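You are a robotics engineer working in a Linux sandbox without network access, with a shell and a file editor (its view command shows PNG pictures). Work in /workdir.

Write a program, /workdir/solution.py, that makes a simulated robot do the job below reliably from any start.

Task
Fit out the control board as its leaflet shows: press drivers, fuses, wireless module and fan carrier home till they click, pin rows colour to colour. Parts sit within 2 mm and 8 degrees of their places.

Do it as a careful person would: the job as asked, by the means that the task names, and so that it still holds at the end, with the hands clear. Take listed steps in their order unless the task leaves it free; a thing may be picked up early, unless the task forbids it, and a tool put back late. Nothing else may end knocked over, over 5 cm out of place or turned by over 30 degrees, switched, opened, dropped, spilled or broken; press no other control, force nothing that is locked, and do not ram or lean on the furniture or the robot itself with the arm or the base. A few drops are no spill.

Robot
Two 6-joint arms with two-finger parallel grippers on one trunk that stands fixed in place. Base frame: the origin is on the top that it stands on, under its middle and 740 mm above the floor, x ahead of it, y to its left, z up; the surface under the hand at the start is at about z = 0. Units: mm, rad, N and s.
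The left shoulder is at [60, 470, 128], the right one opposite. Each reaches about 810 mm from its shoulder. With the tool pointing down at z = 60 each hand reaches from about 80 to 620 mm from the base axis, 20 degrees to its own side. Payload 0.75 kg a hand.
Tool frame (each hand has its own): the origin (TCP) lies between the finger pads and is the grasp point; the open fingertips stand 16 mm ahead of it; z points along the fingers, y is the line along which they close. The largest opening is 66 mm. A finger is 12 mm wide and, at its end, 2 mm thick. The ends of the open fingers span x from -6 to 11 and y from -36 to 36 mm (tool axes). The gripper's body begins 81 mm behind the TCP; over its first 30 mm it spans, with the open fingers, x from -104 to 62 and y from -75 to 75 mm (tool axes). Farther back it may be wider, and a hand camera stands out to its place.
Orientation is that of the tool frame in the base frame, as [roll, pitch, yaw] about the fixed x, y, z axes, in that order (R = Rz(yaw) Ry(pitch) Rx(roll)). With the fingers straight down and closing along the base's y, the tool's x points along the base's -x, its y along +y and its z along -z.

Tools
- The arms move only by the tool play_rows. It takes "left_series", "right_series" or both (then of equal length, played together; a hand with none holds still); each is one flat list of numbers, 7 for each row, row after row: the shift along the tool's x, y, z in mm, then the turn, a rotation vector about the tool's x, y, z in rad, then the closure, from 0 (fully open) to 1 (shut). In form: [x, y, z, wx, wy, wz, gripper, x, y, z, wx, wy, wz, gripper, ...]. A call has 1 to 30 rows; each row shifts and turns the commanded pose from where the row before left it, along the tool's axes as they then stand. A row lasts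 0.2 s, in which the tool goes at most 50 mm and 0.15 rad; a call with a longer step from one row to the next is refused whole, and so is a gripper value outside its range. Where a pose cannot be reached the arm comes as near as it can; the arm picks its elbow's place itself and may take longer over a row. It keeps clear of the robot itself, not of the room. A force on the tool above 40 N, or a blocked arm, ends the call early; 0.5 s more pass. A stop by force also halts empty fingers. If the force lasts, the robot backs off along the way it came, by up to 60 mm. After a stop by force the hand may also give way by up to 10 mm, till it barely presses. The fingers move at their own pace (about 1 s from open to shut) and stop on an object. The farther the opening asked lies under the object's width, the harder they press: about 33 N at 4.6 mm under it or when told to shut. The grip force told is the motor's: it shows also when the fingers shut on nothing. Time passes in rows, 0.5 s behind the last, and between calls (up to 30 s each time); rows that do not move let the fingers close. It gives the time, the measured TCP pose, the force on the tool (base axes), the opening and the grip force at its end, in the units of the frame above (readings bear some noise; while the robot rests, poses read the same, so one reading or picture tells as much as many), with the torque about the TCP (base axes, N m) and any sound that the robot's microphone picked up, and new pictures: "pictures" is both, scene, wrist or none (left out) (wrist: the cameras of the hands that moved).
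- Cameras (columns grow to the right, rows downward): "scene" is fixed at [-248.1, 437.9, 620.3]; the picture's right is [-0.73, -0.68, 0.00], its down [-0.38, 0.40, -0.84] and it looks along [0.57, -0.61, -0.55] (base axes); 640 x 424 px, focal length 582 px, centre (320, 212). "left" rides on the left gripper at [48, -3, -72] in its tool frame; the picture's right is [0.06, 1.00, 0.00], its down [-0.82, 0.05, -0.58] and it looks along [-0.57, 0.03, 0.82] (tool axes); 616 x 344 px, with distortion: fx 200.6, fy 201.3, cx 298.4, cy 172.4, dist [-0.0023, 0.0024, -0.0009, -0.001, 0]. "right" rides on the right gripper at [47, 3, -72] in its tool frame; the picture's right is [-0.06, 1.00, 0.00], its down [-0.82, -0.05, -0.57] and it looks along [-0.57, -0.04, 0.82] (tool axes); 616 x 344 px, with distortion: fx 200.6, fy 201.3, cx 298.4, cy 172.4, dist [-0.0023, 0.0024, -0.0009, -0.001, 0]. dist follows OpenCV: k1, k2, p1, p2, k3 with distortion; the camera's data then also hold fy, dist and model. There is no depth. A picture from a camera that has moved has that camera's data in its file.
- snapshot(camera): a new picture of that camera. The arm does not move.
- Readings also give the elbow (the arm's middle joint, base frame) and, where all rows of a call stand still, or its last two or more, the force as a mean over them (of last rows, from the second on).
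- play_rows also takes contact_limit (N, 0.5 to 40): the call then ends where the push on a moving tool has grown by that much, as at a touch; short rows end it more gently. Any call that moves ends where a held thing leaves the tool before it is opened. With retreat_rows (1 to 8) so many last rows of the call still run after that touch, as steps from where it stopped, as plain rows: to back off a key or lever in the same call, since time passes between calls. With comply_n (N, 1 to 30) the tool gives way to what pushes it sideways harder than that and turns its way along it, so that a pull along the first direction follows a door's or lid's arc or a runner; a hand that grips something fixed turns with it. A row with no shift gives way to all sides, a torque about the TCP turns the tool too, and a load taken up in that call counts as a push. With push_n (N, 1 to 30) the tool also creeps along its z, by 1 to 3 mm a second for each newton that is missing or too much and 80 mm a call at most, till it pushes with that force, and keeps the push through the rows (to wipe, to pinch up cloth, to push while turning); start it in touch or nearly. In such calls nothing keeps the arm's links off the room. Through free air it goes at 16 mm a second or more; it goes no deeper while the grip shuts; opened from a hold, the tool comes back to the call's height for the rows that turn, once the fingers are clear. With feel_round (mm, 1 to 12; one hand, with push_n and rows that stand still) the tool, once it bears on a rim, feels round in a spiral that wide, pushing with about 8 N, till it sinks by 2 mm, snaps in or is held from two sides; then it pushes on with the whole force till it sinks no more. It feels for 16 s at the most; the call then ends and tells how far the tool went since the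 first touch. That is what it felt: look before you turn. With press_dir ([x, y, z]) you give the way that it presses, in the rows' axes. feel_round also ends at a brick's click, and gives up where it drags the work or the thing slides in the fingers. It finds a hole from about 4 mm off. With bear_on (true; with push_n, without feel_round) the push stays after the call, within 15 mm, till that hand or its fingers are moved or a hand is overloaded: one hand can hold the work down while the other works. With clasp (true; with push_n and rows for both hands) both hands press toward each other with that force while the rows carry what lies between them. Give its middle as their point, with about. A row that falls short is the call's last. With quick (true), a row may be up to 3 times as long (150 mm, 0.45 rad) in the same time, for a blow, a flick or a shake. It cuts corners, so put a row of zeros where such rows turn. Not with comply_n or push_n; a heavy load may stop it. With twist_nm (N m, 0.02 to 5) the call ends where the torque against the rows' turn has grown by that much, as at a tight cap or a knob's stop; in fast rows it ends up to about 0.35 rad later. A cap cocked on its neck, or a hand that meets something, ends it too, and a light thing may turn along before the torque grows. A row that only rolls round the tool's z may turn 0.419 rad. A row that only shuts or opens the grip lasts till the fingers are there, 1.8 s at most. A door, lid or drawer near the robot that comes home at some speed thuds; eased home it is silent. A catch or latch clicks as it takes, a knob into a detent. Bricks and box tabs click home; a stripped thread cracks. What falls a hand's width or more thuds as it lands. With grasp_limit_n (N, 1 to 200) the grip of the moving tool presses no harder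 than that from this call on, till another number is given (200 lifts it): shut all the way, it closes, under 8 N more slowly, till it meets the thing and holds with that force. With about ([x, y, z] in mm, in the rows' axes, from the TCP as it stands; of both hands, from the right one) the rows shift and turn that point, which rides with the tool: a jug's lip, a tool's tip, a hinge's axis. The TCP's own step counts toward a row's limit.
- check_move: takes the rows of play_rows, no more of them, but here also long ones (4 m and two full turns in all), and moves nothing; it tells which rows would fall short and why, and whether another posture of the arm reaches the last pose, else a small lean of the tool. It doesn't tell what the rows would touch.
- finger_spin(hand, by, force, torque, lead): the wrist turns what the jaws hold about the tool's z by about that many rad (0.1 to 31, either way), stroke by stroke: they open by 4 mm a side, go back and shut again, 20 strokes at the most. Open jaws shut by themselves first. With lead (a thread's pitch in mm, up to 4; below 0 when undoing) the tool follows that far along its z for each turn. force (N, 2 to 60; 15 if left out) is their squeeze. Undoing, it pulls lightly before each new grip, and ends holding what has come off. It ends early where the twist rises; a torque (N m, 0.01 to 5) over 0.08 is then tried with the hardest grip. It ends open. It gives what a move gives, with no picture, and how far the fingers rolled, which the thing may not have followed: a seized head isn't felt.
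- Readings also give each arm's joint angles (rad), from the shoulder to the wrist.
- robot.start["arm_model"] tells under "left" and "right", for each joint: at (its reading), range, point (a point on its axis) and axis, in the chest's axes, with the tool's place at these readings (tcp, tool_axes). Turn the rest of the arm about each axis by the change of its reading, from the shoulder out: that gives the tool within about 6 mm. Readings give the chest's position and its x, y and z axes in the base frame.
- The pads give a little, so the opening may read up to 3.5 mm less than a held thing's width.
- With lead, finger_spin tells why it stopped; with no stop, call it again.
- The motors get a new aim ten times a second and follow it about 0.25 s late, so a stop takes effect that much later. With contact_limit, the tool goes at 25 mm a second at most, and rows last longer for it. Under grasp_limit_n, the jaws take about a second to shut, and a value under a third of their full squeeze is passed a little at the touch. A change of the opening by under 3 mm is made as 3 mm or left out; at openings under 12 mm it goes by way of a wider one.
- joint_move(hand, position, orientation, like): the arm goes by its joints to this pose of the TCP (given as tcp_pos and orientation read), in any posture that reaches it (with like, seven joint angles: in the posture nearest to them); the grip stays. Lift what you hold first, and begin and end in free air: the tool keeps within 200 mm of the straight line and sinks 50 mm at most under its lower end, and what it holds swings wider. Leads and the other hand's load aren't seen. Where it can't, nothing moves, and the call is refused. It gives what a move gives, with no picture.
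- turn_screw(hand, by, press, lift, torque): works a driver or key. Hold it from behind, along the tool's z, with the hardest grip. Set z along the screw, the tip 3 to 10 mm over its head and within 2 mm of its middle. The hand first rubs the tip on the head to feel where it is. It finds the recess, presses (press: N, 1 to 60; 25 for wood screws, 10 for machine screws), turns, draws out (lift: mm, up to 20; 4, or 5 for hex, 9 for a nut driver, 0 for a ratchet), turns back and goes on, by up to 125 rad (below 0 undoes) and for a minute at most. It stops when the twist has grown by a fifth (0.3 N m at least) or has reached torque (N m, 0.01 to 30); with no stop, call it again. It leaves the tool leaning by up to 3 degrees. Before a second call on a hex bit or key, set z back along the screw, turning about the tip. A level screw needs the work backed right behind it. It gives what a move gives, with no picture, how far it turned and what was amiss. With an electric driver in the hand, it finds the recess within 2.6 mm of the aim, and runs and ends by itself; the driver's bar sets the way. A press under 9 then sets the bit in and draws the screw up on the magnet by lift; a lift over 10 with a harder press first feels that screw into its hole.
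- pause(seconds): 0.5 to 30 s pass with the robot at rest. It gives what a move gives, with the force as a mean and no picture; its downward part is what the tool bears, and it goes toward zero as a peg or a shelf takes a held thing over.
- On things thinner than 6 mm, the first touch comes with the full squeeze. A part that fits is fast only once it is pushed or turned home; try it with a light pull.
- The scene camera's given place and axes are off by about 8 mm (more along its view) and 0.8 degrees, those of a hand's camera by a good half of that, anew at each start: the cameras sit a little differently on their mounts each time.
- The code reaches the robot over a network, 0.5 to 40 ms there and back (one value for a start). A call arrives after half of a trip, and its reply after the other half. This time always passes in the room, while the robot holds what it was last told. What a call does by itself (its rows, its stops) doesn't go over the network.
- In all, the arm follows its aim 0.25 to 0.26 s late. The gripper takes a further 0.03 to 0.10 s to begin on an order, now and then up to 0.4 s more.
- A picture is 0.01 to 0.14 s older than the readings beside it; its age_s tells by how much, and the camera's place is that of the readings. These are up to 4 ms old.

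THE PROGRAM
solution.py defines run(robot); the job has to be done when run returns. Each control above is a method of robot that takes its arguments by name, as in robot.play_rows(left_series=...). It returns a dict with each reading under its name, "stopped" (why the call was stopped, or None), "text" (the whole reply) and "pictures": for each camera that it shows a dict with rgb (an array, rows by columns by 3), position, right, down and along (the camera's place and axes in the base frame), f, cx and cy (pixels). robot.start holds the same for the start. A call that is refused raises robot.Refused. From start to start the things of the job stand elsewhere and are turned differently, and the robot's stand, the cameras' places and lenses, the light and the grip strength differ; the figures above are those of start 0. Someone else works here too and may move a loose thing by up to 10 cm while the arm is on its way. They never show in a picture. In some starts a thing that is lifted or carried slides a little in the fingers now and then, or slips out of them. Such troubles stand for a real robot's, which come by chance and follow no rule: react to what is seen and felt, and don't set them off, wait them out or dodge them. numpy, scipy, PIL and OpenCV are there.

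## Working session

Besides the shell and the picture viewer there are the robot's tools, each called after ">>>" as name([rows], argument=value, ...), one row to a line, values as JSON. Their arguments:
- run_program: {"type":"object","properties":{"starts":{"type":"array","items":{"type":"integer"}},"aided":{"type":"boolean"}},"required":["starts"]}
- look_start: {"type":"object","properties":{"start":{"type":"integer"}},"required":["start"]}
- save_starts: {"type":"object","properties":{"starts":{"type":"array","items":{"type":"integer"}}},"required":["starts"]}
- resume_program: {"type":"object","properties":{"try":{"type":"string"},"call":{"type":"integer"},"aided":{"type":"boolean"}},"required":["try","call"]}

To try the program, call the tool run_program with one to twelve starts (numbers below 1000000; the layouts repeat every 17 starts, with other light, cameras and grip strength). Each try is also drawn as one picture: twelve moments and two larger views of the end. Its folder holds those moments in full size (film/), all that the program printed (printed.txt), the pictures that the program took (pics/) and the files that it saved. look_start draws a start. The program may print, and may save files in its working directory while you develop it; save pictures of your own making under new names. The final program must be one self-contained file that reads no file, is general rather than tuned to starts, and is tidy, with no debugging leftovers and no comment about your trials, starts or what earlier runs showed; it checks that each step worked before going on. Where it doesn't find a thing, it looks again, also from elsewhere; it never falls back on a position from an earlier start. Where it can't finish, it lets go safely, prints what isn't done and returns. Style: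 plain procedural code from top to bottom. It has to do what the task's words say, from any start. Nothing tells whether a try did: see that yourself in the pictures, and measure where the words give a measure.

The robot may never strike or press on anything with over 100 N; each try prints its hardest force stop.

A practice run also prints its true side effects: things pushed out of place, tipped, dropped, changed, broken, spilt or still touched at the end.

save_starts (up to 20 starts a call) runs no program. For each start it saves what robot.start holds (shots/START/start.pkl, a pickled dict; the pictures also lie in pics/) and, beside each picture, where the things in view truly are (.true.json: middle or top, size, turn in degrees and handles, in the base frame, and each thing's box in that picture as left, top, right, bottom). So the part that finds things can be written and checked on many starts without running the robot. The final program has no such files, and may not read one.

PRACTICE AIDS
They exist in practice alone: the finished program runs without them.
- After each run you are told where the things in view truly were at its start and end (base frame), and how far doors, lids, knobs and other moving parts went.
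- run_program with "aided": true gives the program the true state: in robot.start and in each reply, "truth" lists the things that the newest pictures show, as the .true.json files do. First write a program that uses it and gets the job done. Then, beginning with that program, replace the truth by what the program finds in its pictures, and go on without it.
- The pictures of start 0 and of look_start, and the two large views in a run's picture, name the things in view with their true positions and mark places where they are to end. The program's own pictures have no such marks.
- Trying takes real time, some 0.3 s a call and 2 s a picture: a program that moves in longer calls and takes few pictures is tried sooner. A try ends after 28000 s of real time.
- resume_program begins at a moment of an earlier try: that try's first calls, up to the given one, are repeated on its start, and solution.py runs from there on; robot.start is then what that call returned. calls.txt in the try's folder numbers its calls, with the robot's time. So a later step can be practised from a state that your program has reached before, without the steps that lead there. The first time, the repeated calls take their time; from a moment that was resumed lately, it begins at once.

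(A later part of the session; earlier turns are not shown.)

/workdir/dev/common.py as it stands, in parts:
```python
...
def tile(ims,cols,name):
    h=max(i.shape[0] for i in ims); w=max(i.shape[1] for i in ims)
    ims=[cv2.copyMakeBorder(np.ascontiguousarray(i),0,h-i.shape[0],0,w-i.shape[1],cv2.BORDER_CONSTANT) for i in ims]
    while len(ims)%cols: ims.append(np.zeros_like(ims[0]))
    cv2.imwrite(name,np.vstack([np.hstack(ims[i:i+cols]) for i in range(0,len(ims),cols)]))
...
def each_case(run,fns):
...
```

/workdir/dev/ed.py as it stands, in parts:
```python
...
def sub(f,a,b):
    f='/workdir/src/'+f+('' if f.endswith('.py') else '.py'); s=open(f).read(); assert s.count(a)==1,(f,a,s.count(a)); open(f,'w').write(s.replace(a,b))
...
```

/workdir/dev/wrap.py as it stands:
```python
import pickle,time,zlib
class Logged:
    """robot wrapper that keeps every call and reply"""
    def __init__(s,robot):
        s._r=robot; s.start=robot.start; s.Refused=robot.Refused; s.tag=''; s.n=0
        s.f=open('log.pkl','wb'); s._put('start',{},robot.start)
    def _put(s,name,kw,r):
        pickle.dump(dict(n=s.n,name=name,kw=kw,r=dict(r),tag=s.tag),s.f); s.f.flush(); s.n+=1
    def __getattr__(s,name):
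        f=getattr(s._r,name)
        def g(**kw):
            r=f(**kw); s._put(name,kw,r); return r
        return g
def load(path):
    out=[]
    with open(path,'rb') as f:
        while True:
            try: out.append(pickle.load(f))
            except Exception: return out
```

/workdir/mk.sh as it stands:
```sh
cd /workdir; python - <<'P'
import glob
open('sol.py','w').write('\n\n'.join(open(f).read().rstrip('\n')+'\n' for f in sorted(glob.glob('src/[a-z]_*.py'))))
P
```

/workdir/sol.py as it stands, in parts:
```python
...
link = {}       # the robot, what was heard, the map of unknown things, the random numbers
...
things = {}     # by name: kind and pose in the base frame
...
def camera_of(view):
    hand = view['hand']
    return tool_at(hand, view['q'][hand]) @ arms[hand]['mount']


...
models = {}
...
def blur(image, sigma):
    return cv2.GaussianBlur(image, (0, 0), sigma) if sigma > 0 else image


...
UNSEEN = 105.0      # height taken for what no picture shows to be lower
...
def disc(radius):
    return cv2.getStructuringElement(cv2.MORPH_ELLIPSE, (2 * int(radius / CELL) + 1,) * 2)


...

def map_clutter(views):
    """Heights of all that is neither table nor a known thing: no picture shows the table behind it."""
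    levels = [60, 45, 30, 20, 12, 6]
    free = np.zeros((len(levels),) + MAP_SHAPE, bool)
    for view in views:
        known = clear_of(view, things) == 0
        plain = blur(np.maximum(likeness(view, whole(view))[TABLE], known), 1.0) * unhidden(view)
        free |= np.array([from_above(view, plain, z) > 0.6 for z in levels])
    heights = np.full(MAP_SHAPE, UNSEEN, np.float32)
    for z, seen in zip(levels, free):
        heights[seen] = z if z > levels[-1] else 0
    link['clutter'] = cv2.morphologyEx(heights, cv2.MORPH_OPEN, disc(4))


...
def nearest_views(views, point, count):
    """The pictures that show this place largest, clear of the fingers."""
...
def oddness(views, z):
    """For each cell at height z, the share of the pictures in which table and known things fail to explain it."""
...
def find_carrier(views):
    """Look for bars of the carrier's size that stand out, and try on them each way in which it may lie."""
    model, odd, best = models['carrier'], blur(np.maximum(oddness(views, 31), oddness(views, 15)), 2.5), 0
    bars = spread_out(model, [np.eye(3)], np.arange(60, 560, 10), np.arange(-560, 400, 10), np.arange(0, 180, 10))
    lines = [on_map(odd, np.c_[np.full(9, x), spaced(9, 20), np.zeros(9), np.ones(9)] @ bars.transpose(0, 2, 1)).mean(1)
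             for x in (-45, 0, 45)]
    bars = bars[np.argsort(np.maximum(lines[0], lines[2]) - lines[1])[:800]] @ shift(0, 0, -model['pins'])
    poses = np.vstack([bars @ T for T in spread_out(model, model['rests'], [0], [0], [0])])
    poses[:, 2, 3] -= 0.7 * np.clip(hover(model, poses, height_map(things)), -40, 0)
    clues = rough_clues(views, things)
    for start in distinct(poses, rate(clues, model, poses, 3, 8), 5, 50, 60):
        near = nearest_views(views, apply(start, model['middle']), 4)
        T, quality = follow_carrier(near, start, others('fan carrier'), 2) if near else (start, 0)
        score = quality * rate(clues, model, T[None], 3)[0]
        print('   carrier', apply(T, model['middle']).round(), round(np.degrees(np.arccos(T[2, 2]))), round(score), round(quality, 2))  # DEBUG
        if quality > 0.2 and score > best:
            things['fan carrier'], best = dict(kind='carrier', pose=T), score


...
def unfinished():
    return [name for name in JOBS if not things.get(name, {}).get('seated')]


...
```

```bash
cd /workdir/dev; ls ../runs | tail -60 | tr '\n' ' '; python t81.py 0 024_start22 3 v 2>&1 | tail -60
```

```text
019_start14 019_start16 019_start3 019_start6 019_start7 020_start1 020_start2 020_start4 020_start5 020_start8 020_start9 021_start10 021_start11 021_start12 021_start13 021_start15 022_start101 022_start102 023_start0 023_start10 023_start12 023_start8 024_start19 024_start22 024_start25 024_start26 024_start29 024_start32 025_start22 026_start22 027_start22 028_start170 028_start171 028_start172 028_start173 028_start174 028_start175 029_start174 030_start174 031_start172 031_start173 031_start176 031_start177 031_start178 031_start179 032_start176 032_start180 032_start181 032_start182 032_start183 032_start184 033_start185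 033_start186 033_start187 033_start188 033_start189 033_start190 034_start187 035_start190 036_start185 024_start22 22 18 OK  [290.0, -353.0, 24.0] 0 d 5 tilt 0 [0.56, -0.1, 0.22, 0.1, 0.01] 6s
024_start22 402 10 BAD [289.0, -125.0, 45.0] 11 d 415 tilt 179 [0.14, -0.58, -0.58, 0.39, -0.65] 4s
   carrier [ 292. -123.   45.] 11 187 0.14
   carrier [ 328. -496.   26.] 1 -412 -0.58
   carrier [ 221. -559.   20.] 90 -886 -0.58
   carrier [ 153. -517.   22.] 179 393 0.39
   carrier [ 380. -529.   21.] 90 -643 -0.65

024_start22 427 10 OK  [289.0, -125.0, 45.0] 11 d 3 tilt 10 [0.34, 0.33, 0.14, 0.15, -0.58] 5s
024_start22 448 10 BAD [289.0, -125.0, 45.0] 11 d 999 tilt 999 [-0.69, -0.58, -0.57, -0.58, -0.58] 3s
   carrier [ 304. -523.   30.] 180 -1379 -0.69
   carrier [ 291. -508.   23.] 90 -1044 -0.58
   carrier [ 412. -496.   24.] 0 -244 -0.57
   carrier [ 302. -499.   26.] 1 -480 -0.58
   carrier [ 305. -566.   19.] 90 -946 -0.58

024_start22 557 10 BAD [291.0, -125.0, 45.0] 12 d 999 tilt 999 [-0.57, -0.58, -0.58, -0.57, 0.19] 4s
   carrier [ 340. -574.   23.] 0 -1218 -0.57
   carrier [ 313. -544.   22.] 90 -1605 -0.58
   carrier [ 311. -556.   25.] 180 -1465 -0.58
   carrier [ 325. -566.   23.] 90 -1277 -0.57
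   carrier [ 293. -124.   45.] 10 369 0.19

024_start22 581 10 OK  [291.0, -125.0, 45.0] 12 d 2 tilt 10 [0.23, -0.58, -0.58, -0.58, -0.47] 4s
024_start22 603 10 BAD [291.0, -125.0, 45.0] 12 d 394 tilt 90 [-0.58, 0.49, 0.38, -0.57, 0.37] 4s
   carrier [ 217. -539.   20.] 90 -2104 -0.58
   carrier [ 160. -496.   22.] 90 1523 0.49
   carrier [ 154. -471.   24.] 0 1074 0.38
   carrier [ 241. -557.   21.] 0 -1474 -0.57
   carrier [ 151. -510.   22.] 180 972 0.37
```

```bash
cd /workdir/dev; cat common.py; cat ../src/c_see.py
```

```text
import sys; sys.path[:0]=['/workdir','/workdir/dev']
import sol
from sol import *
import pickle,types,time,os,json
from wrap import load
np.set_printoptions(precision=2,suppress=True,linewidth=170)
RUNS=['007_start0','007_start3']+['008_start%d'%s for s in(4,5,6,8,9,13,14,16)]
def tile(ims,cols,name):
    h=max(i.shape[0] for i in ims); w=max(i.shape[1] for i in ims)
    ims=[cv2.copyMakeBorder(np.ascontiguousarray(i),0,h-i.shape[0],0,w-i.shape[1],cv2.BORDER_CONSTANT) for i in ims]
    while len(ims)%cols: ims.append(np.zeros_like(ims[0]))
    cv2.imwrite(name,np.vstack([np.hstack(ims[i:i+cols]) for i in range(0,len(ims),cols)]))
def open_run(run):
    L=load(f'/workdir/runs/{run}/log.pkl'); begin(types.SimpleNamespace(start=L[0]['r'])); V=[]
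    for e in L[1:]:
        if 'left_tcp_pos' in e['r']: note_readings(e['r'])
        for h in e['r'].get('pictures') or {}:
            if h in SIDE: v=view_from(e['r'],h); v['tag']=e['tag']; v['n']=e['n']; V.append(v)
    return L,V
def overlay(view,model,T,sc=3,pad=10,win=None,label=''):
    win=window(view,model,T,pad) if win is None else win
    if win[2]-win[0]<2 or win[3]-win[1]<2: return np.zeros((10,10,3),np.uint8)
    lab,z=render(view,model,T,win,sc)
    im=cv2.resize(np.ascontiguousarray(view['rgb'][win[1]:win[3],win[0]:win[2],::-1]),None,fx=sc,fy=sc,interpolation=cv2.INTER_CUBIC)
    e=np.zeros(lab.shape,bool); e[:,:-1]|=lab[:,1:]!=lab[:,:-1]; e[:-1]|=lab[1:]!=lab[:-1]
    im[e]=(im[e]*0.45+np.array([255,255,0])*0.55).astype(np.uint8); im=np.ascontiguousarray(im[::-1,::-1])
    cv2.putText(im,label,(2,12),0,0.4,(0,255,255),1); return im
def open_state(run,tag='survey'):
    L,V=open_run(run); a,t,c,n=pickle.load(open(f'/workdir/runs/{run}/state_{tag}.pkl','rb')); arms.update(a); things.update(t); link['clutter']=c
    return L,V
def jac(hand,q):
    T=forward(hand,q); R=T[:3,:3]; cols=[]
    for k in range(6):
        s=between(T,forward(hand,q+1e-5*np.eye(6)[k]))/1e-5; cols.append(np.r_[R@s[:3]/1000,R@s[3:]])
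    return np.array(cols).T
def open_resumed(run,state):
    L=load(f'/workdir/runs/{run}/log.pkl'); a,t,c,n=pickle.load(open(state,'rb')); arms.update(a); things.clear(); things.update(t); link.update(clutter=c,random=np.random.default_rng(0)); V=[]
    for e in L[1:]:
        if 'left_tcp_pos' in e['r']: note_readings(e['r'])
        for h in e['r'].get('pictures') or {}:
            if h in SIDE: v=view_from(e['r'],h); v['tag']=e['tag']; v['n']=e['n']; V.append(v)
    return L,V
import copy
R18=['018_start%d'%s for s in(0,3,6,7,14,16)]
def each_case(run,fns):
    L=load(f'/workdir/runs/{run}/log.pkl'); C=load(f'/workdir/runs/{run}/cases.pkl')
    if not models: build_models()
    for c in C:
        if c['fn'] not in fns: continue
        def back(a):
            if isinstance(a,dict) and 'VIEW' in a:
                k=a['VIEW']; j=k
                while 'left_tcp_pos' not in L[j]['r']: j-=1
                note_readings(L[j]['r']); v=view_from(L[k]['r'],a['hand']); v['n']=k; return v
            if isinstance(a,list): return [back(b) for b in a]
            return a
        arms.update(copy.deepcopy(c['arms'])); args=[back(a) for a in c['args']]
        arms.update(copy.deepcopy(c['arms'])); things.clear(); things.update(copy.deepcopy(c['things']))
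        link.update(random=np.random.default_rng(0),clutter=c.get('clutter',np.zeros(MAP_SHAPE)).astype(np.float32))
        yield c,args,L
WORD=dict(blue='blue',gold='gold',red='red',yellow='yellow',module='wireless',carrier='carrier')
def true_of(L,n,kind,p,near=0):
    for k in sorted(range(max(n-near,0),min(n+near+1,len(L))),key=lambda k:abs(k-n)):
        tr=[x for x in L[k]['r'].get('truth') or [] if WORD[kind] in x['name']]
        if tr: return min(tr,key=lambda x:np.linalg.norm(np.array(x['centre'])-p))
def tilt_of(T): return np.degrees(np.arccos(np.clip(T[2,2],-1,1)))
def yaw_of(T):
    R=T[:3,:3]@turn('z',-90); return np.degrees(np.arctan2(R[1,0],R[0,0]))
# ---------------------------------------------------------------- models

CORNERS = np.array(list(itertools.product((0, 1), repeat=3)))
DIRECTIONS = np.array([heading(137.508 * i, np.degrees(np.arcsin((i + 0.5) / 40 - 1))) for i in range(80)])
models = {}


def corners_of(boxes):
    return boxes[:, None, :3] * (1 - CORNERS) + boxes[:, None, 3:6] * CORNERS


def surface_points(boxes, count):
    """Evenly spread points on the boxes: place, normal and colour."""
    sizes = boxes[:, 3:6] - boxes[:, :3]
    areas = sizes.prod(1)[:, None] / sizes
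    counts = np.diff(np.round(np.r_[0, np.cumsum(np.repeat(areas, 2))] * count / areas.sum() / 2))
    rows = []
    for (box, k, side), n in zip(itertools.product(boxes, range(3), (0, 1)), counts.astype(int)):
        i = np.arange(n) + 0.5
        part = np.roll(np.c_[np.full(n, side), i / max(n, 1), (i * 0.618034) % 1], k, axis=1)
        normal = np.eye(3)[k] * (2 * side - 1)
        rows.append(np.c_[box[:3] + part * (box[3:6] - box[:3]) + 0.005 * normal,
                          np.tile(np.r_[normal, box[6]], (n, 1))])
    return np.vstack(rows), 2 * areas.sum() / count


def box_model(groups):
    boxes = np.array([box for group in groups for box in group], float)
    group = np.repeat(np.arange(len(groups)), [len(g) for g in groups])
    low, high = boxes[:, :3].min(0), boxes[:, 3:6].max(0)
    return dict(boxes=boxes, group=np.r_[0, (3 * group[:, None] + [1, 2, 3]).ravel()],
                middle=(low + high) / 2, radius=np.linalg.norm(high - low) / 2, pins=-low[2])


def build_model(groups, count, telling=None, **facts):
    """Boxes, and surface points with the directions from which each is seen; those of the telling colour also apart."""
    model = dict(box_model(groups), **facts)
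    boxes = model['boxes']
    corners = corners_of(boxes).reshape(-1, 3)
    model['hull'] = corners[np.unique((corners @ DIRECTIONS.T).argmax(0))]
    points, area = surface_points(boxes, count)
    seen = []
    for d in DIRECTIONS + 1e-4:
        a, b = (boxes[:, :3] - points[:, None, :3]) / d, (boxes[:, 3:6] - points[:, None, :3]) / d
        enter, leave = np.minimum(a, b).max(2), np.maximum(a, b).min(2)
        seen.append(~((enter < leave) & (leave > 0)).any(1) | (points[:, 3:6] @ d < 0))
    keep = (np.array(seen) & (DIRECTIONS @ points[:, 3:6].T > 0)).any(0)
    every, mark = (dict(model, points=points[some, :3].astype(np.float32), normals=points[some, 3:6].astype(np.float32),
                        colours=points[some, 6].astype(int), seen=np.array(seen, np.float32)[:, some] * area)
                   for some in (keep, keep & (points[:, 6] == telling)))
    return dict(every, mark=mark)


def build_models():
    """All kinds of things; rests are the ways in which a loose one may lie, each with its odds."""
    def tumbled(side, end, odds):
        return dict(rests=[turn('x', a) for a in (0, side, -side, 180)] + [turn('y', a) for a in both(end)], odds=odds)

    driver = tumbled(101, 102, [0.97, 1, 1, 0.97, 0.9, 0.9])
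    fuse = dict(rests=[turn('y', 90), turn('y', -90), turn('x', 90), turn('x', -90), turn('x', 180), np.eye(3)],
                odds=[1, 1, 0.9, 0.9, 0.9, 0.85])
    models.update(board=build_model(board_shape(), 3000), tray=build_model(tray_shape(), 3000),
                  blue=build_model(driver_shape(BLUE, WHITE), 1100, BLUE, **driver),
                  gold=build_model(driver_shape(GOLD, BLACK), 1100, GOLD, **driver),
                  module=build_model(module_shape(), 1100, NAVY, **tumbled(88, 88, [1, 0.9, 0.9, 0.95, 0.85, 0.85])),
                  red=build_model(fuse_shape(RED), 500, RED, **fuse),
                  yellow=build_model(fuse_shape(YELLOW), 500, YELLOW, **fuse),
                  carrier=build_model(carrier_shape(), 1500, BLACK, rests=[turn('y', a) for a in (0, 90, -90, 180)]),
                  extruder=build_model(extruder_shape(), 100), nuts=build_model(nuts_shape(), 2400),
                  leaflet=build_model(leaflet_shape(), 14000))


def window(view, model, T, pad):
    """The part of the picture that the model covers at T (camera frame)."""
    uv = pixels(view['K'], apply(T, corners_of(model['boxes']).reshape(-1, 3)))
    size = view['rgb'].shape[1::-1]
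    return np.r_[np.clip(uv.min(0) - pad, 0, size), np.clip(uv.max(0) + pad + 1, 0, size)].astype(int)


def rays(view, win, fine):
    K = view['K']
    u, v = (win[k] - 0.5 + (np.arange((win[k + 2] - win[k]) * fine) + 0.5) / fine for k in (0, 1))
    x, y = np.meshgrid((u - K[0, 2]) / K[0, 0], (v - K[1, 2]) / K[1, 1])
    return np.dstack([x, y, np.ones_like(x)]).astype(np.float32)


def render(view, model, T, win, fine):
    """Face numbers (0 for none) and depths of the model at T (camera frame)."""
    boxes = model['boxes']
    inverse = [1 / (c + np.float32(1e-9))
               for c in cv2.split(cv2.transform(rays(view, win, fine), T[:3, :3].T.astype(np.float32)))]
    corners = apply(T, corners_of(boxes))
    uv = (pixels(view['K'], corners) - win[:2] + 0.5) * fine
    low, high = np.maximum(uv.min(1) - 1, 0).astype(int), np.maximum(uv.max(1) + 2, 0).astype(int)
    sides = (boxes[:, :6] - np.tile(inv(T)[:3, 3], 2)).astype(np.float32)
    face, depth = np.zeros(inverse[0].shape, np.int32), np.full(inverse[0].shape, 1e4, np.float32)
    for i in np.nonzero(corners[..., 2].min(1) > 3)[0]:
        part = np.s_[low[i, 1]:high[i, 1], low[i, 0]:high[i, 0]]
        a, b = ([sides[i, k + j] * inverse[k][part] for k in range(3)] for j in (0, 3))
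        enter = [np.minimum(a[k], b[k]) for k in range(3)]
        near = np.maximum(np.maximum(enter[0], enter[1]), enter[2])
        far = np.minimum(np.minimum(np.maximum(a[0], b[0]), np.maximum(a[1], b[1])), np.maximum(a[2], b[2]))
        hit = (near < far) & (near < depth[part])
        np.copyto(depth[part], near, where=hit)
        np.copyto(face[part], 3 * i + np.where(near == enter[2], 3, 1 + (near == enter[1])), where=hit,
                  casting='unsafe')
    return face, depth


def blur(image, sigma):
    return cv2.GaussianBlur(image, (0, 0), sigma) if sigma > 0 else image


# ---------------------------------------------------------------- colours

def hue_and_light(rgb):
    logs = np.log(rgb + np.float32(0.06))
    return (np.stack([logs[..., 0] - logs[..., 2], logs[..., 1] - (logs[..., 0] + logs[..., 2]) / 2], -1),
            np.log(rgb.mean(-1) + np.float32(0.06)))


def table_colour(views):
    """The most common colour of the table top in these pictures."""
    samples = []
    for view in views:
        C = camera_of(view)
        d = rays(view, whole(view), 1)[::4, ::4] @ C[:3, :3].T
        P = C[:3, 3] + d * C[2, 3] / np.maximum(-d[..., 2:], 1e-3)
        samples.append(view['rgb'][::4, ::4][(unhidden(view)[::4, ::4] > 0) & (np.abs(P[..., 0] - 250) < 180)
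                                             & (np.abs(P[..., 1]) < 400)])
    samples = np.vstack(samples).astype(np.float32)
    for _ in range(3):
        middle = np.median(samples, axis=0)
        samples = samples[np.linalg.norm(hue_and_light(samples / middle)[0], axis=1) < 0.1]
    return middle


def cut(image, win):
    return image[win[1]:win[3], win[0]:win[2]]


def lighting(view):
    """How brightly the table is lit around each pixel."""
    if 'light' not in view:
        rgb = view['rgb'][2::4, 2::4] / arms[view['hand']]['table']
        hue, light = hue_and_light(rgb)
        table = (np.linalg.norm(hue, axis=2) < 0.05) & (np.abs(light + 0.05) < 0.55) & (unhidden(view)[2::4, 2::4] > 0)
        table &= view['rgb'][2::4, 2::4].max(2) < 245
        sums = np.dstack([table * rgb.mean(2), table]).astype(np.float32)
        sums = blur(sums, 5) + 0.1 * sums.mean((0, 1)) + 0.003
        view['light'] = sums[..., 0] / sums[..., 1]
    return cv2.resize(view['light'], view['rgb'].shape[1::-1])


def likeness(view, win):
    """How much each pixel looks like each of the colours, from 0 to 1; overexposed, it may be white or steel."""
    rgb = blur(cut(view['rgb'], win).astype(np.float32), 0.5)
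    glaring = np.clip((rgb.min(2) - 215) / 20, 0, 1) * np.clip((rgb.max(2) - 240) / 10, 0, 1)
    hue, light = hue_and_light(rgb / arms[view['hand']]['table'] / cut(lighting(view), win)[..., None])
    u, v = cv2.split(hue)
    maps = []
    for colour, row in enumerate(COLOURS.astype(np.float32)):
        own = hue_and_light(row[:3])[0]
        darkest, brightest = hue_and_light(row[3:5, None] * row[:3])[1]
        palest = np.where(light > brightest - 0.3, PALEST.get(colour, 0.6), 0.6).astype(np.float32)
        along = np.clip((u * own[0] + v * own[1]) / (own @ own), palest, 1.35) if own @ own > 0.16 else 1
        off = ((u - along * own[0]) ** 2 + (v - along * own[1]) ** 2) / row[5] ** 2
        off = 1 + (off + ((light - np.clip(light, darkest, brightest)) / 0.12) ** 2) / 6
        maps.append(np.maximum(1 / (off * off * off), glaring * (colour in (WHITE, STEEL))))
    return np.array(maps, np.float32)


def whole(view):
    return np.r_[0, 0, view['rgb'].shape[1::-1]]


def halved(view):
    K = np.array([[0.5, 0, -0.25], [0, 0.5, -0.25], [0, 0, 1]]) @ view['K']
    return dict(view, rgb=cv2.resize(view['rgb'], None, fx=0.5, fy=0.5, interpolation=cv2.INTER_AREA), K=K)


def model_of(name):
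    return models[things[name]['kind']]


def others(name):
    return [other for other in things if other != name]


def backdrop(view, win, known):
    """Colours of the known things, the table being all else."""
    colour, depth = np.full((win[3] - win[1], win[2] - win[0]), TABLE), np.float32(1e4)
    for name in known:
        face, near = render(view, model_of(name), inv(camera_of(view)) @ things[name]['pose'], win, 1)
        colour = np.where(near < depth, model_of(name)['boxes'][(face - 1) // 3, 6].astype(int), colour)
        depth = np.minimum(depth, near)
    return colour


def usualness(like, colour):
    """How well the colours that are expected, give or take two pixels, explain each pixel."""
    usual = (colour == ANY).astype(np.float32)
    for k in np.setdiff1d(colour, [ANY]):
        usual = np.maximum(usual, like[k] * cv2.dilate((colour == k).astype(np.uint8), np.ones((5, 5), np.uint8)))
    return usual


def clue_from(view, win, known=()):
    """For each colour, how much better it explains each pixel than the known things do."""
    like = likeness(view, win)
    usual = usualness(like, backdrop(view, win, known))
    free = cut(unhidden(view), win).astype(np.float32)
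    free[[0, -1]] = free[:, [0, -1]] = 0
    maps = (1 - usual) * (1.2 * like + 0.2 - 0.5 * like.max(0)) - 0.9 * usual * (1 - like)
    maps = np.vstack([[usual - 1], maps[1:], [1 - 4 * usual]]) * free
    K = view['K'] - np.c_[np.zeros((3, 2)), [win[0], win[1], 0]]
    return dict(K=K, to_camera=inv(camera_of(view)), free=free, maps=maps, soft=0, softened=maps)


def clues_around(views, point, radius, known):
    """Clues from those pictures that show this place."""
    clues, ball = [], dict(boxes=np.r_[[-radius] * 3, [radius] * 3][None])
    for view in views:
        middle = apply(inv(camera_of(view)), point)
        win = window(view, ball, shift(*middle), 0)
        if middle[2] > 30 and min(win[2:] - win[:2]) > 12:
            clues.append(clue_from(view, win, known))
    return clues
```

```bash
cd /workdir/dev; cat > t84.py <<'E'
from common import *
run=sys.argv[1]; ns=[int(x) for x in sys.argv[2].split(',')]
ims=[]
for c,args,L in each_case(run,['find_loose_things']):
    if c['n'] not in ns: continue
    for n in unfinished(): things.pop(n,None)
    views=args[0]
    odd=blur(np.maximum(oddness(views, 31), oddness(views, 15)), 2.5)
    ims.append(cv2.cvtColor((np.clip(odd,0,1)*255).astype(np.uint8)[::-1,::-1],cv2.COLOR_GRAY2BGR))
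    for v in nearest_views(views,np.array([160,-496,22.]),3): ims.append(v['rgb'][...,::-1]); print(v['hand'],camera_of(v)[:3,3])
tile(ims,2,'/workdir/v/t84.png')
E
python t84.py 024_start22 603
```

```text
right [ 200.15 -376.95  161.91]
```

View /workdir/v/t84.png

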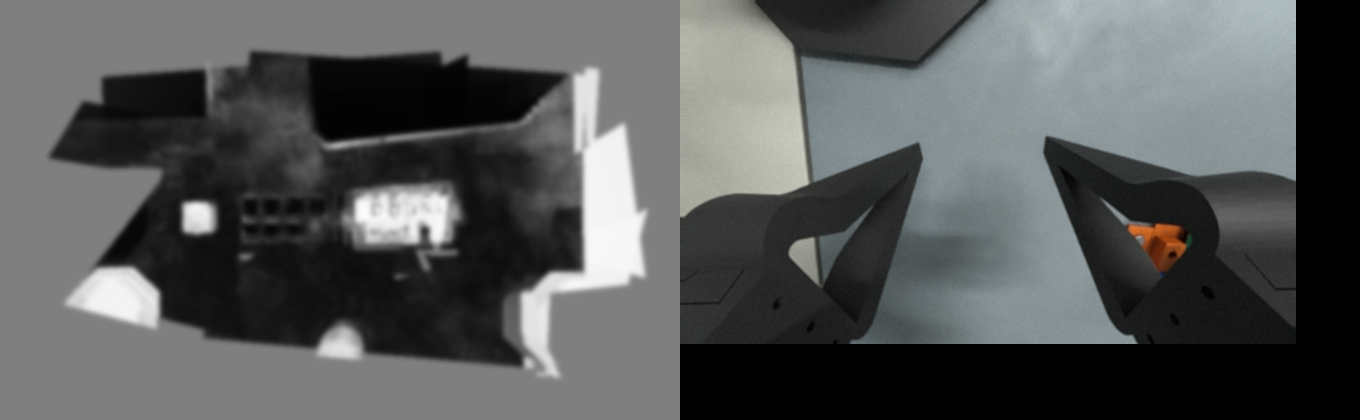

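```bash
cd /workdir; cp -r src src_036; cd dev; cat > e.py <<'E'
from ed import *
sub('e_find','''    model, odd, best = models['carrier'], blur(np.maximum(oddness(views, 31), oddness(views, 15)), 2.5), 0
''','''    map_clutter(views)
    on_table = cv2.morphologyEx(link['clutter'], cv2.MORPH_OPEN, disc(35)) < UNSEEN
    model, odd, best = models['carrier'], blur(np.maximum(oddness(views, 31), oddness(views, 15)) * on_table, 2.5), 0
''')
sub('e_find',"if quality > 0.2 and score > best:","if quality > 0.1 and score > best:")
E
cat ed.py; python e.py; cd ..; sh mk.sh; cd dev; python t81.py 0 024_start22 3 v 2>&1 | tail -60
```

```text
import re
def sub(f,a,b):
    f='/workdir/src/'+f+('' if f.endswith('.py') else '.py'); s=open(f).read(); assert s.count(a)==1,(f,a,s.count(a)); open(f,'w').write(s.replace(a,b))
def fn(f,name,new):
    f='/workdir/src/'+f+('' if f.endswith('.py') else '.py'); s=open(f).read()
    i=s.index('\ndef %s('%name)+1; j=re.search(r'\n\n\n(?=\S)|\n*\Z',s[i:]).start()+i
    new=new.strip('\n')
    open(f,'w').write(s[:i]+new+s[j:] if new else s[:i]+s[j:].lstrip('\n'))
024_start22 22 18 OK  [290.0, -353.0, 24.0] 0 d 5 tilt 0 [0.56, -0.5, -0.1, 0.23, -0.58] 6s
024_start22 402 10 BAD [289.0, -125.0, 45.0] 11 d 999 tilt 999 [-0.58, -0.58, -0.58, -0.58, -0.59] 4s
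   carrier [ 271. -527.   22.] 90 -1068 -0.58
   carrier [ 267. -519.   23.] 2 -896 -0.58
   carrier [ 291. -516.   19.] 94 -942 -0.58
   carrier [ 283. -518.   21.] 3 -841 -0.58
   carrier [ 266. -516.   22.] 91 -1011 -0.59

024_start22 427 10 BAD [289.0, -125.0, 45.0] 11 d 999 tilt 999 [-0.58, -0.58, -0.58, -0.58, -0.59] 4s
   carrier [ 266. -518.   23.] 91 -1146 -0.58
   carrier [ 264. -521.   21.] 1 -923 -0.58
   carrier [ 272. -518.   21.] 93 -1134 -0.58
   carrier [ 320. -512.   19.] 3 -657 -0.58
   carrier [ 259. -521.   21.] 90 -1113 -0.59

024_start22 448 10 BAD [289.0, -125.0, 45.0] 11 d 999 tilt 999 [-0.58, -0.57, -0.57, -0.58, -0.58] 4s
   carrier [ 328. -519.   17.] 94 -1319 -0.58
   carrier [ 364. -518.   21.] 3 -983 -0.57
   carrier [ 361. -516.   21.] 92 -1283 -0.57
   carrier [ 308. -515.   20.] 91 -1215 -0.58
   carrier [ 303. -500.   25.] 1 -490 -0.58

024_start22 557 10 OK  [291.0, -125.0, 45.0] 12 d 3 tilt 10 [-0.57, -0.56, 0.2, -0.8, -0.71] 4s
024_start22 581 10 BAD [291.0, -125.0, 45.0] 12 d 999 tilt 999 [-0.58, -0.59, -0.58, -0.58, -0.58] 4s
   carrier [ 275. -517.   22.] 95 -986 -0.58
   carrier [ 251. -559.   21.] 90 -969 -0.59
   carrier [ 276. -517.   22.] 95 -973 -0.58
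   carrier [ 275. -522.   24.] 2 -747 -0.58
   carrier [ 270. -533.   22.] 2 -797 -0.58

024_start22 603 10 BAD [291.0, -125.0, 45.0] 12 d 999 tilt 999 [-0.57, -0.58, -0.59, -0.58, -0.56] 4s
   carrier [ 254. -525.   19.] 1 -1674 -0.57
   carrier [ 248. -533.   20.] 91 -2074 -0.58
   carrier [ 303. -529.   24.] 0 -1402 -0.59
   carrier [ 213. -532.   25.] 89 -2071 -0.58
   carrier [ 251. -537.   19.] 89 -1549 -0.56
```

```bash
cd /workdir/dev; cat > t84.py <<'E'
from common import *
run=sys.argv[1]; ns=[int(x) for x in sys.argv[2].split(',')]
ims=[]
for c,args,L in each_case(run,['find_loose_things']):
    if c['n'] not in ns: continue
    for n in unfinished(): things.pop(n,None)
    views=args[0]; map_clutter(views)
    odd=blur(np.maximum(oddness(views, 31), oddness(views, 15)), 2.5)
    ims.append(cv2.cvtColor((np.clip(odd,0,1)*255).astype(np.uint8)[::-1,::-1],cv2.COLOR_GRAY2BGR))
    ims.append(cv2.cvtColor((link['clutter']*2.4).astype(np.uint8)[::-1,::-1],cv2.COLOR_GRAY2BGR))
    for v in nearest_views(views,np.array([280,-520,22.]),2): ims.append(v['rgb'][...,::-1]); print(v['hand'],camera_of(v)[:3,3])
tile(ims,2,'/workdir/v/t84.png')
E
python t84.py 024_start22 402
```

```text
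right [ 299.66 -220.57  251.  ]
right [ 299.04 -329.24  249.67]
```

View /workdir/v/t84.png

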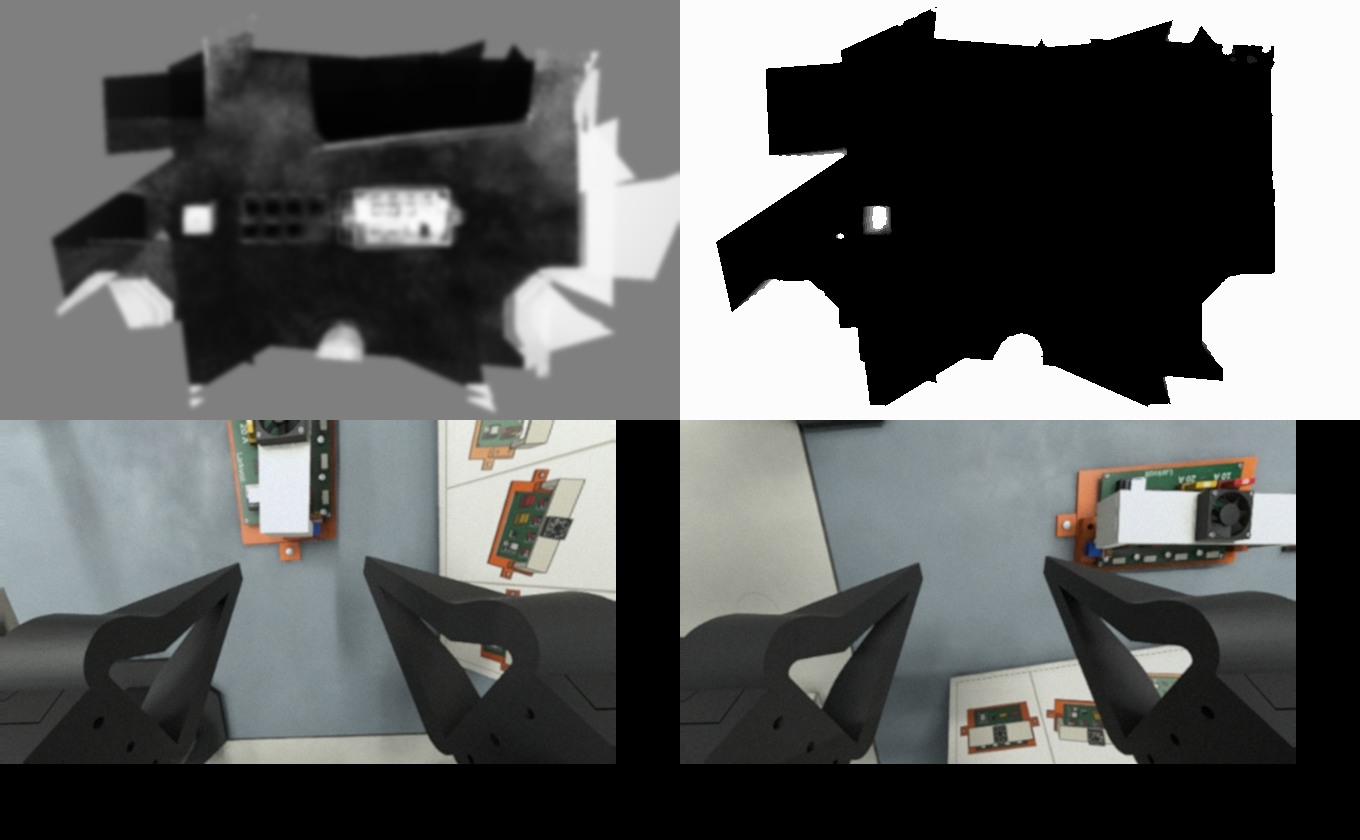

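```bash
cd /workdir/dev; cat > e.py <<'E'
from ed import *
sub('e_find','''    on_table = cv2.morphologyEx(link['clutter'], cv2.MORPH_OPEN, disc(35)) < UNSEEN
''','''    on_table = cv2.dilate(cv2.erode(link['clutter'], disc(35)), disc(65)) < UNSEEN
''')
E
python e.py; cd ..; sh mk.sh; cd dev; python t81.py 0 024_start22 3 v 2>&1 | tail -30; (python t81.py 0 019,020,021,022,023,028,031,032,033,034,035,036 1 > t81a.txt 2>&1 &) ; python t81.py 1 019,020,021,022,023,028,031,032,033,034,035,036 1 > t81b.txt 2>&1; sleep 20; cat t81a.txt t81b.txt
```

```text
024_start22 22 18 OK  [290.0, -353.0, 24.0] 0 d 5 tilt 0 [0.56, -0.1, 0.22, 0.1, -1.58] 6s
024_start22 402 10 OK  [289.0, -125.0, 45.0] 11 d 5 tilt 16 [0.14, 0.14, 0.06, 0.09, 0.15] 5s
024_start22 427 10 OK  [289.0, -125.0, 45.0] 11 d 3 tilt 10 [0.33, 0.33, 0.11, 0.17, 0.25] 6s
024_start22 448 10 OK  [289.0, -125.0, 45.0] 11 d 2 tilt 8 [0.16, 0.16, -0.02, 0.02, 0.09] 6s
024_start22 557 10 OK  [291.0, -125.0, 45.0] 12 d 3 tilt 10 [0.2, 0.15, 0.08, 0.06, 0.07] 5s
024_start22 581 10 OK  [291.0, -125.0, 45.0] 12 d 3 tilt 10 [0.23, 0.23, 0.18, 0.13, 0.14] 4s
024_start22 603 10 OK  [291.0, -125.0, 45.0] 12 d 3 tilt 10 [0.31, 0.16, 0.31, 0.16, 0.2] 4s
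019_start0 22 18 OK  [307.0, -359.0, 24.0] 0 d 1 tilt 0 [0.79, 0.6, 0.49, 0.31, -1.55] 8s
019_start16 21 17 OK  [292.0, -217.0, 24.0] 0 d 1 tilt 1 [0.57, 0.4, 0.33, 0.53, 0.51] 10s
019_start6 22 18 OK  [270.0, -272.0, 24.0] 0 d 3 tilt 0 [0.77, 0.22, 0.52, 0.43, 0.16] 8s
020_start1 22 18 OK  [143.0, -232.0, 24.0] 0 d 1 tilt 1 [0.42, 0.72, 0.47, 0.36, -1.58] 8s
020_start4 22 18 OK  [158.0, -245.0, 24.0] 0 d 4 tilt 1 [0.5, 0.21, 0.24, 0.31, -1.54] 7s
020_start8 22 18 OK  [388.0, -323.0, 24.0] 0 d 12 tilt 0 [0.77, 0.48, 0.4, 0.36, -1.61] 7s
021_start10 22 18 OK  [322.0, -360.0, 24.0] 0 d 4 tilt 0 [0.76, 0.35, 0.46, 0.46, -1.44] 7s
021_start12 23 18 OK  [202.0, -187.0, 24.0] 0 d 2 tilt 1 [0.58, 0.22, 0.42, 0.2, -0.1] 8s
021_start15 22 18 OK  [296.0, -374.0, 24.0] 0 d 3 tilt 0 [0.71, 0.72, 0.49, 0.48, 0.42] 7s
028_start171 22 18 OK  [142.0, -232.0, 24.0] 0 d 2 tilt 0 [0.32, 0.6, 0.38, 0.34, 0.31] 8s
028_start173 22 18 OK  [387.0, -164.0, 24.0] 0 d 8 tilt 0 [0.74, 0.51, 0.52, 0.43, 0.74] 8s
028_start173 438 10 OK  [333.0, -402.0, 24.0] 0 d 9 tilt 1 [0.77, 0.55, 0.37, 0.16, 0.74] 5s
028_start175 22 18 OK  [291.0, -353.0, 24.0] 0 d 2 tilt 0 [0.67, -0.28, 0.15, 0.15, -1.03] 6s
031_start173 23 19 OK  [387.0, -164.0, 24.0] 0 d 8 tilt 0 [0.73, 0.51, 0.52, 0.44, -1.09] 7s
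031_start177 23 19 OK  [171.0, -46.0, 24.0] 0 d 1 tilt 1 [0.73, 0.73, 0.57, 0.32, 0.19] 7s
031_start179 23 19 OK  [221.0, -325.0, 24.0] 0 d 6 tilt 0 [0.65, 0.39, 0.45, 0.31, -1.52] 7s
032_start180 23 19 OK  [322.0, -360.0, 24.0] 0 d 5 tilt 0 [0.74, 0.35, 0.4, 0.37, -1.31] 6s
032_start182 23 19 OK  [202.0, -187.0, 24.0] 0 d 2 tilt 0 [0.61, 0.5, 0.42, 0.44, -0.64] 8s
032_start184 23 19 OK  [333.0, -482.0, 24.0] 0 d 7 tilt 0 [0.75, 0.74, -0.23, -0.5, -0.19] 6s
032_start184 316 11 OK  [323.0, -480.0, 24.0] 0 d 7 tilt 1 [0.76, 0.53, 0.54, 0.75, 0.49] 4s
033_start186 22 18 OK  [292.0, -217.0, 24.0] 0 d 1 tilt 0 [0.58, 0.41, 0.49, 0.54, -0.64] 9s
033_start186 117 11 OK  [348.0, -268.0, 29.0] 173 d 1 tilt 173 [0.73, 0.16, 0.6, 0.71, 0.75] 7s
033_start186 217 11 OK  [352.0, -253.0, 32.0] 171 d 1 tilt 172 [0.66, 0.25, 0.59, 0.21, 0.66] 7s
033_start186 240 11 OK  [354.0, -235.0, 34.0] 173 d 2 tilt 173 [0.6, 0.21, 0.17, 0.61, 0.6] 7s
033_start186 524 11 OK  [350.0, -275.0, 26.0] 172 d 2 tilt 172 [0.73, 0.14, -0.24, 0.63, 0.74] 7s
033_start186 545 11 OK  [347.0, -293.0, 24.0] 180 d 1 tilt 179 [0.73, 0.02, 0.58, 0.21, 0.73] 7s
033_start186 610 11 OK  [350.0, -289.0, 24.0] 180 d 2 tilt 178 [0.7, 0.19, 0.23, 0.64, 0.71] 7s
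033_start186 654 11 OK  [350.0, -297.0, 24.0] 180 d 1 tilt 177 [0.69, 0.6, 0.08, 0.09, 0.69] 7s
033_start188 23 19 OK  [143.0, -232.0, 24.0] 0 d 2 tilt 0 [0.68, 0.33, 0.46, 0.37, 0.34] 8s
033_start188 419 11 OK  [283.0, -171.0, 27.0] 2 d 2 tilt 2 [0.56, 0.38, 0.44, 0.46, 0.45] 7s
033_start188 440 11 OK  [283.0, -170.0, 27.0] 2 d 1 tilt 3 [0.5, 0.33, 0.4, 0.36, -1.33] 7s
033_start190 23 19 OK  [387.0, -164.0, 24.0] 0 d 8 tilt 1 [0.74, 0.52, 0.48, 0.54, -0.9] 9s
033_start190 442 11 OK  [338.0, -201.0, 39.0] 90 d 8 tilt 89 [0.55, 0.54, -0.62, -1.21, -0.44] 7s
019_start14 23 18 OK  [333.0, -482.0, 24.0] 0 d 7 tilt 0 [0.73, 0.7, 0.34, 0.5, -0.61] 6s
019_start3 22 18 OK  [387.0, -164.0, 24.0] 0 d 8 tilt 1 [0.77, 0.56, 0.51, 0.49, -1.3] 8s
019_start3 213 10 OK  [333.0, -404.0, 24.0] 0 d 8 tilt 0 [0.76, 0.54, 0.37, 0.12, 0.38] 5s
019_start7 22 18 OK  [171.0, -46.0, 24.0] 0 d 2 tilt 1 [0.68, 0.67, 0.51, 0.24, 0.39] 6s
020_start2 22 18 OK  [386.0, -299.0, 24.0] 0 d 3 tilt 0 [0.76, 0.67, 0.11, 0.41, 0.4] 7s
020_start5 22 18 OK  [290.0, -353.0, 24.0] 0 d 4 tilt 0 [0.77, 0.5, 0.17, 0.12, -1.58] 8s
020_start9 22 18 OK  [221.0, -325.0, 24.0] 0 d 6 tilt 0 [0.57, 0.3, 0.38, 0.26, -1.39] 7s
020_start9 250 10 OK  [203.0, -313.0, 24.0] 0 d 6 tilt 0 [0.51, 0.34, 0.45, 0.36, -1.68] 5s
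021_start11 22 18 OK  [431.0, -228.0, 24.0] 0 d 10 tilt 0 [0.75, 0.54, 0.64, 0.53, 0.76] 8s
021_start13 22 18 OK  [285.0, -318.0, 24.0] 0 d 2 tilt 0 [0.78, 0.52, 0.46, 0.59, -1.02] 7s
028_start170 22 18 OK  [307.0, -359.0, 24.0] 0 d 2 tilt 0 [0.77, 0.48, 0.57, 0.45, -1.58] 7s
028_start172 22 18 OK  [386.0, -299.0, 24.0] 0 d 2 tilt 1 [0.77, 0.52, 0.2, 0.48, 0.42] 7s
028_start172 320 10 OK  [485.0, -247.0, 24.0] 180 d 2 tilt 178 [0.69, 0.69, 0.1, -0.29, -0.5] 5s
028_start172 379 21 BAD [466.0, -331.0, 24.0] 180 d 999 tilt 999 [-1.0, -0.87, -0.92, -1.06, -0.68] 11s
028_start174 22 18 OK  [158.0, -245.0, 24.0] 0 d 4 tilt 0 [0.71, 0.41, 0.49, 0.44, -1.37] 6s
031_start172 23 19 OK  [386.0, -299.0, 24.0] 0 d 2 tilt 1 [0.75, 0.44, 0.45, 0.15, 0.39] 7s
031_start176 23 19 OK  [270.0, -272.0, 24.0] 0 d 3 tilt 0 [0.76, 0.22, 0.52, 0.45, 0.76] 7s
031_start178 23 19 OK  [388.0, -323.0, 24.0] 0 d 13 tilt 0 [0.78, 0.56, 0.37, 0.37, -1.36] 6s
032_start176 23 19 OK  [270.0, -272.0, 24.0] 0 d 3 tilt 0 [0.76, 0.22, 0.52, 0.38, 0.22] 8s
032_start181 23 19 OK  [431.0, -228.0, 24.0] 0 d 10 tilt 0 [0.77, 0.49, 0.59, 0.58, 0.77] 8s
032_start183 23 19 OK  [285.0, -318.0, 24.0] 0 d 2 tilt 0 [0.66, 0.43, 0.34, 0.36, -1.57] 7s
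033_start185 23 19 OK  [296.0, -374.0, 24.0] 0 d 4 tilt 0 [0.75, 0.75, 0.58, 0.59, 0.54] 6s
033_start185 392 11 OK  [435.0, -208.0, 24.0] 180 d 3 tilt 180 [0.79, -0.19, 0.2, 0.35, 0.79] 6s
033_start185 425 11 OK  [446.0, -212.0, 24.0] 180 d 3 tilt 180 [0.79, 0.19, -0.17, 0.09, 0.78] 6s
033_start185 484 11 OK  [460.0, -222.0, 24.0] 180 d 5 tilt 179 [0.76, -0.29, 0.26, 0.22, 0.22] 7s
033_start187 23 19 OK  [307.0, -359.0, 24.0] 0 d 1 tilt 0 [0.72, 0.55, 0.45, 0.4, 0.09] 8s
033_start187 532 11 OK  [392.0, -301.0, 24.0] 180 d 1 tilt 179 [0.77, -0.15, 0.17, -0.34, 0.76] 7s
033_start189 23 19 OK  [386.0, -299.0, 24.0] 0 d 3 tilt 1 [0.78, 0.64, 0.51, 0.46, 0.46] 8s
033_start189 466 11 OK  [194.0, -119.0, 22.0] 90 d 3 tilt 90 [0.64, 0.12, -0.14, 0.1, 0.63] 6s
034_start187 14 11 OK  [392.0, -301.0, 24.0] 180 d 1 tilt 179 [0.76, -0.14, 0.13, -0.36, 0.76] 7s
036_start185 14 11 OK  [435.0, -208.0, 24.0] 180 d 3 tilt 177 [0.78, 0.14, -0.21, 0.26, 0.78] 7s
036_start185 68 11 OK  [315.0, -390.0, 24.0] 0 d 4 tilt 1 [0.73, 0.6, -0.57, 0.52, -0.26] 6s
```

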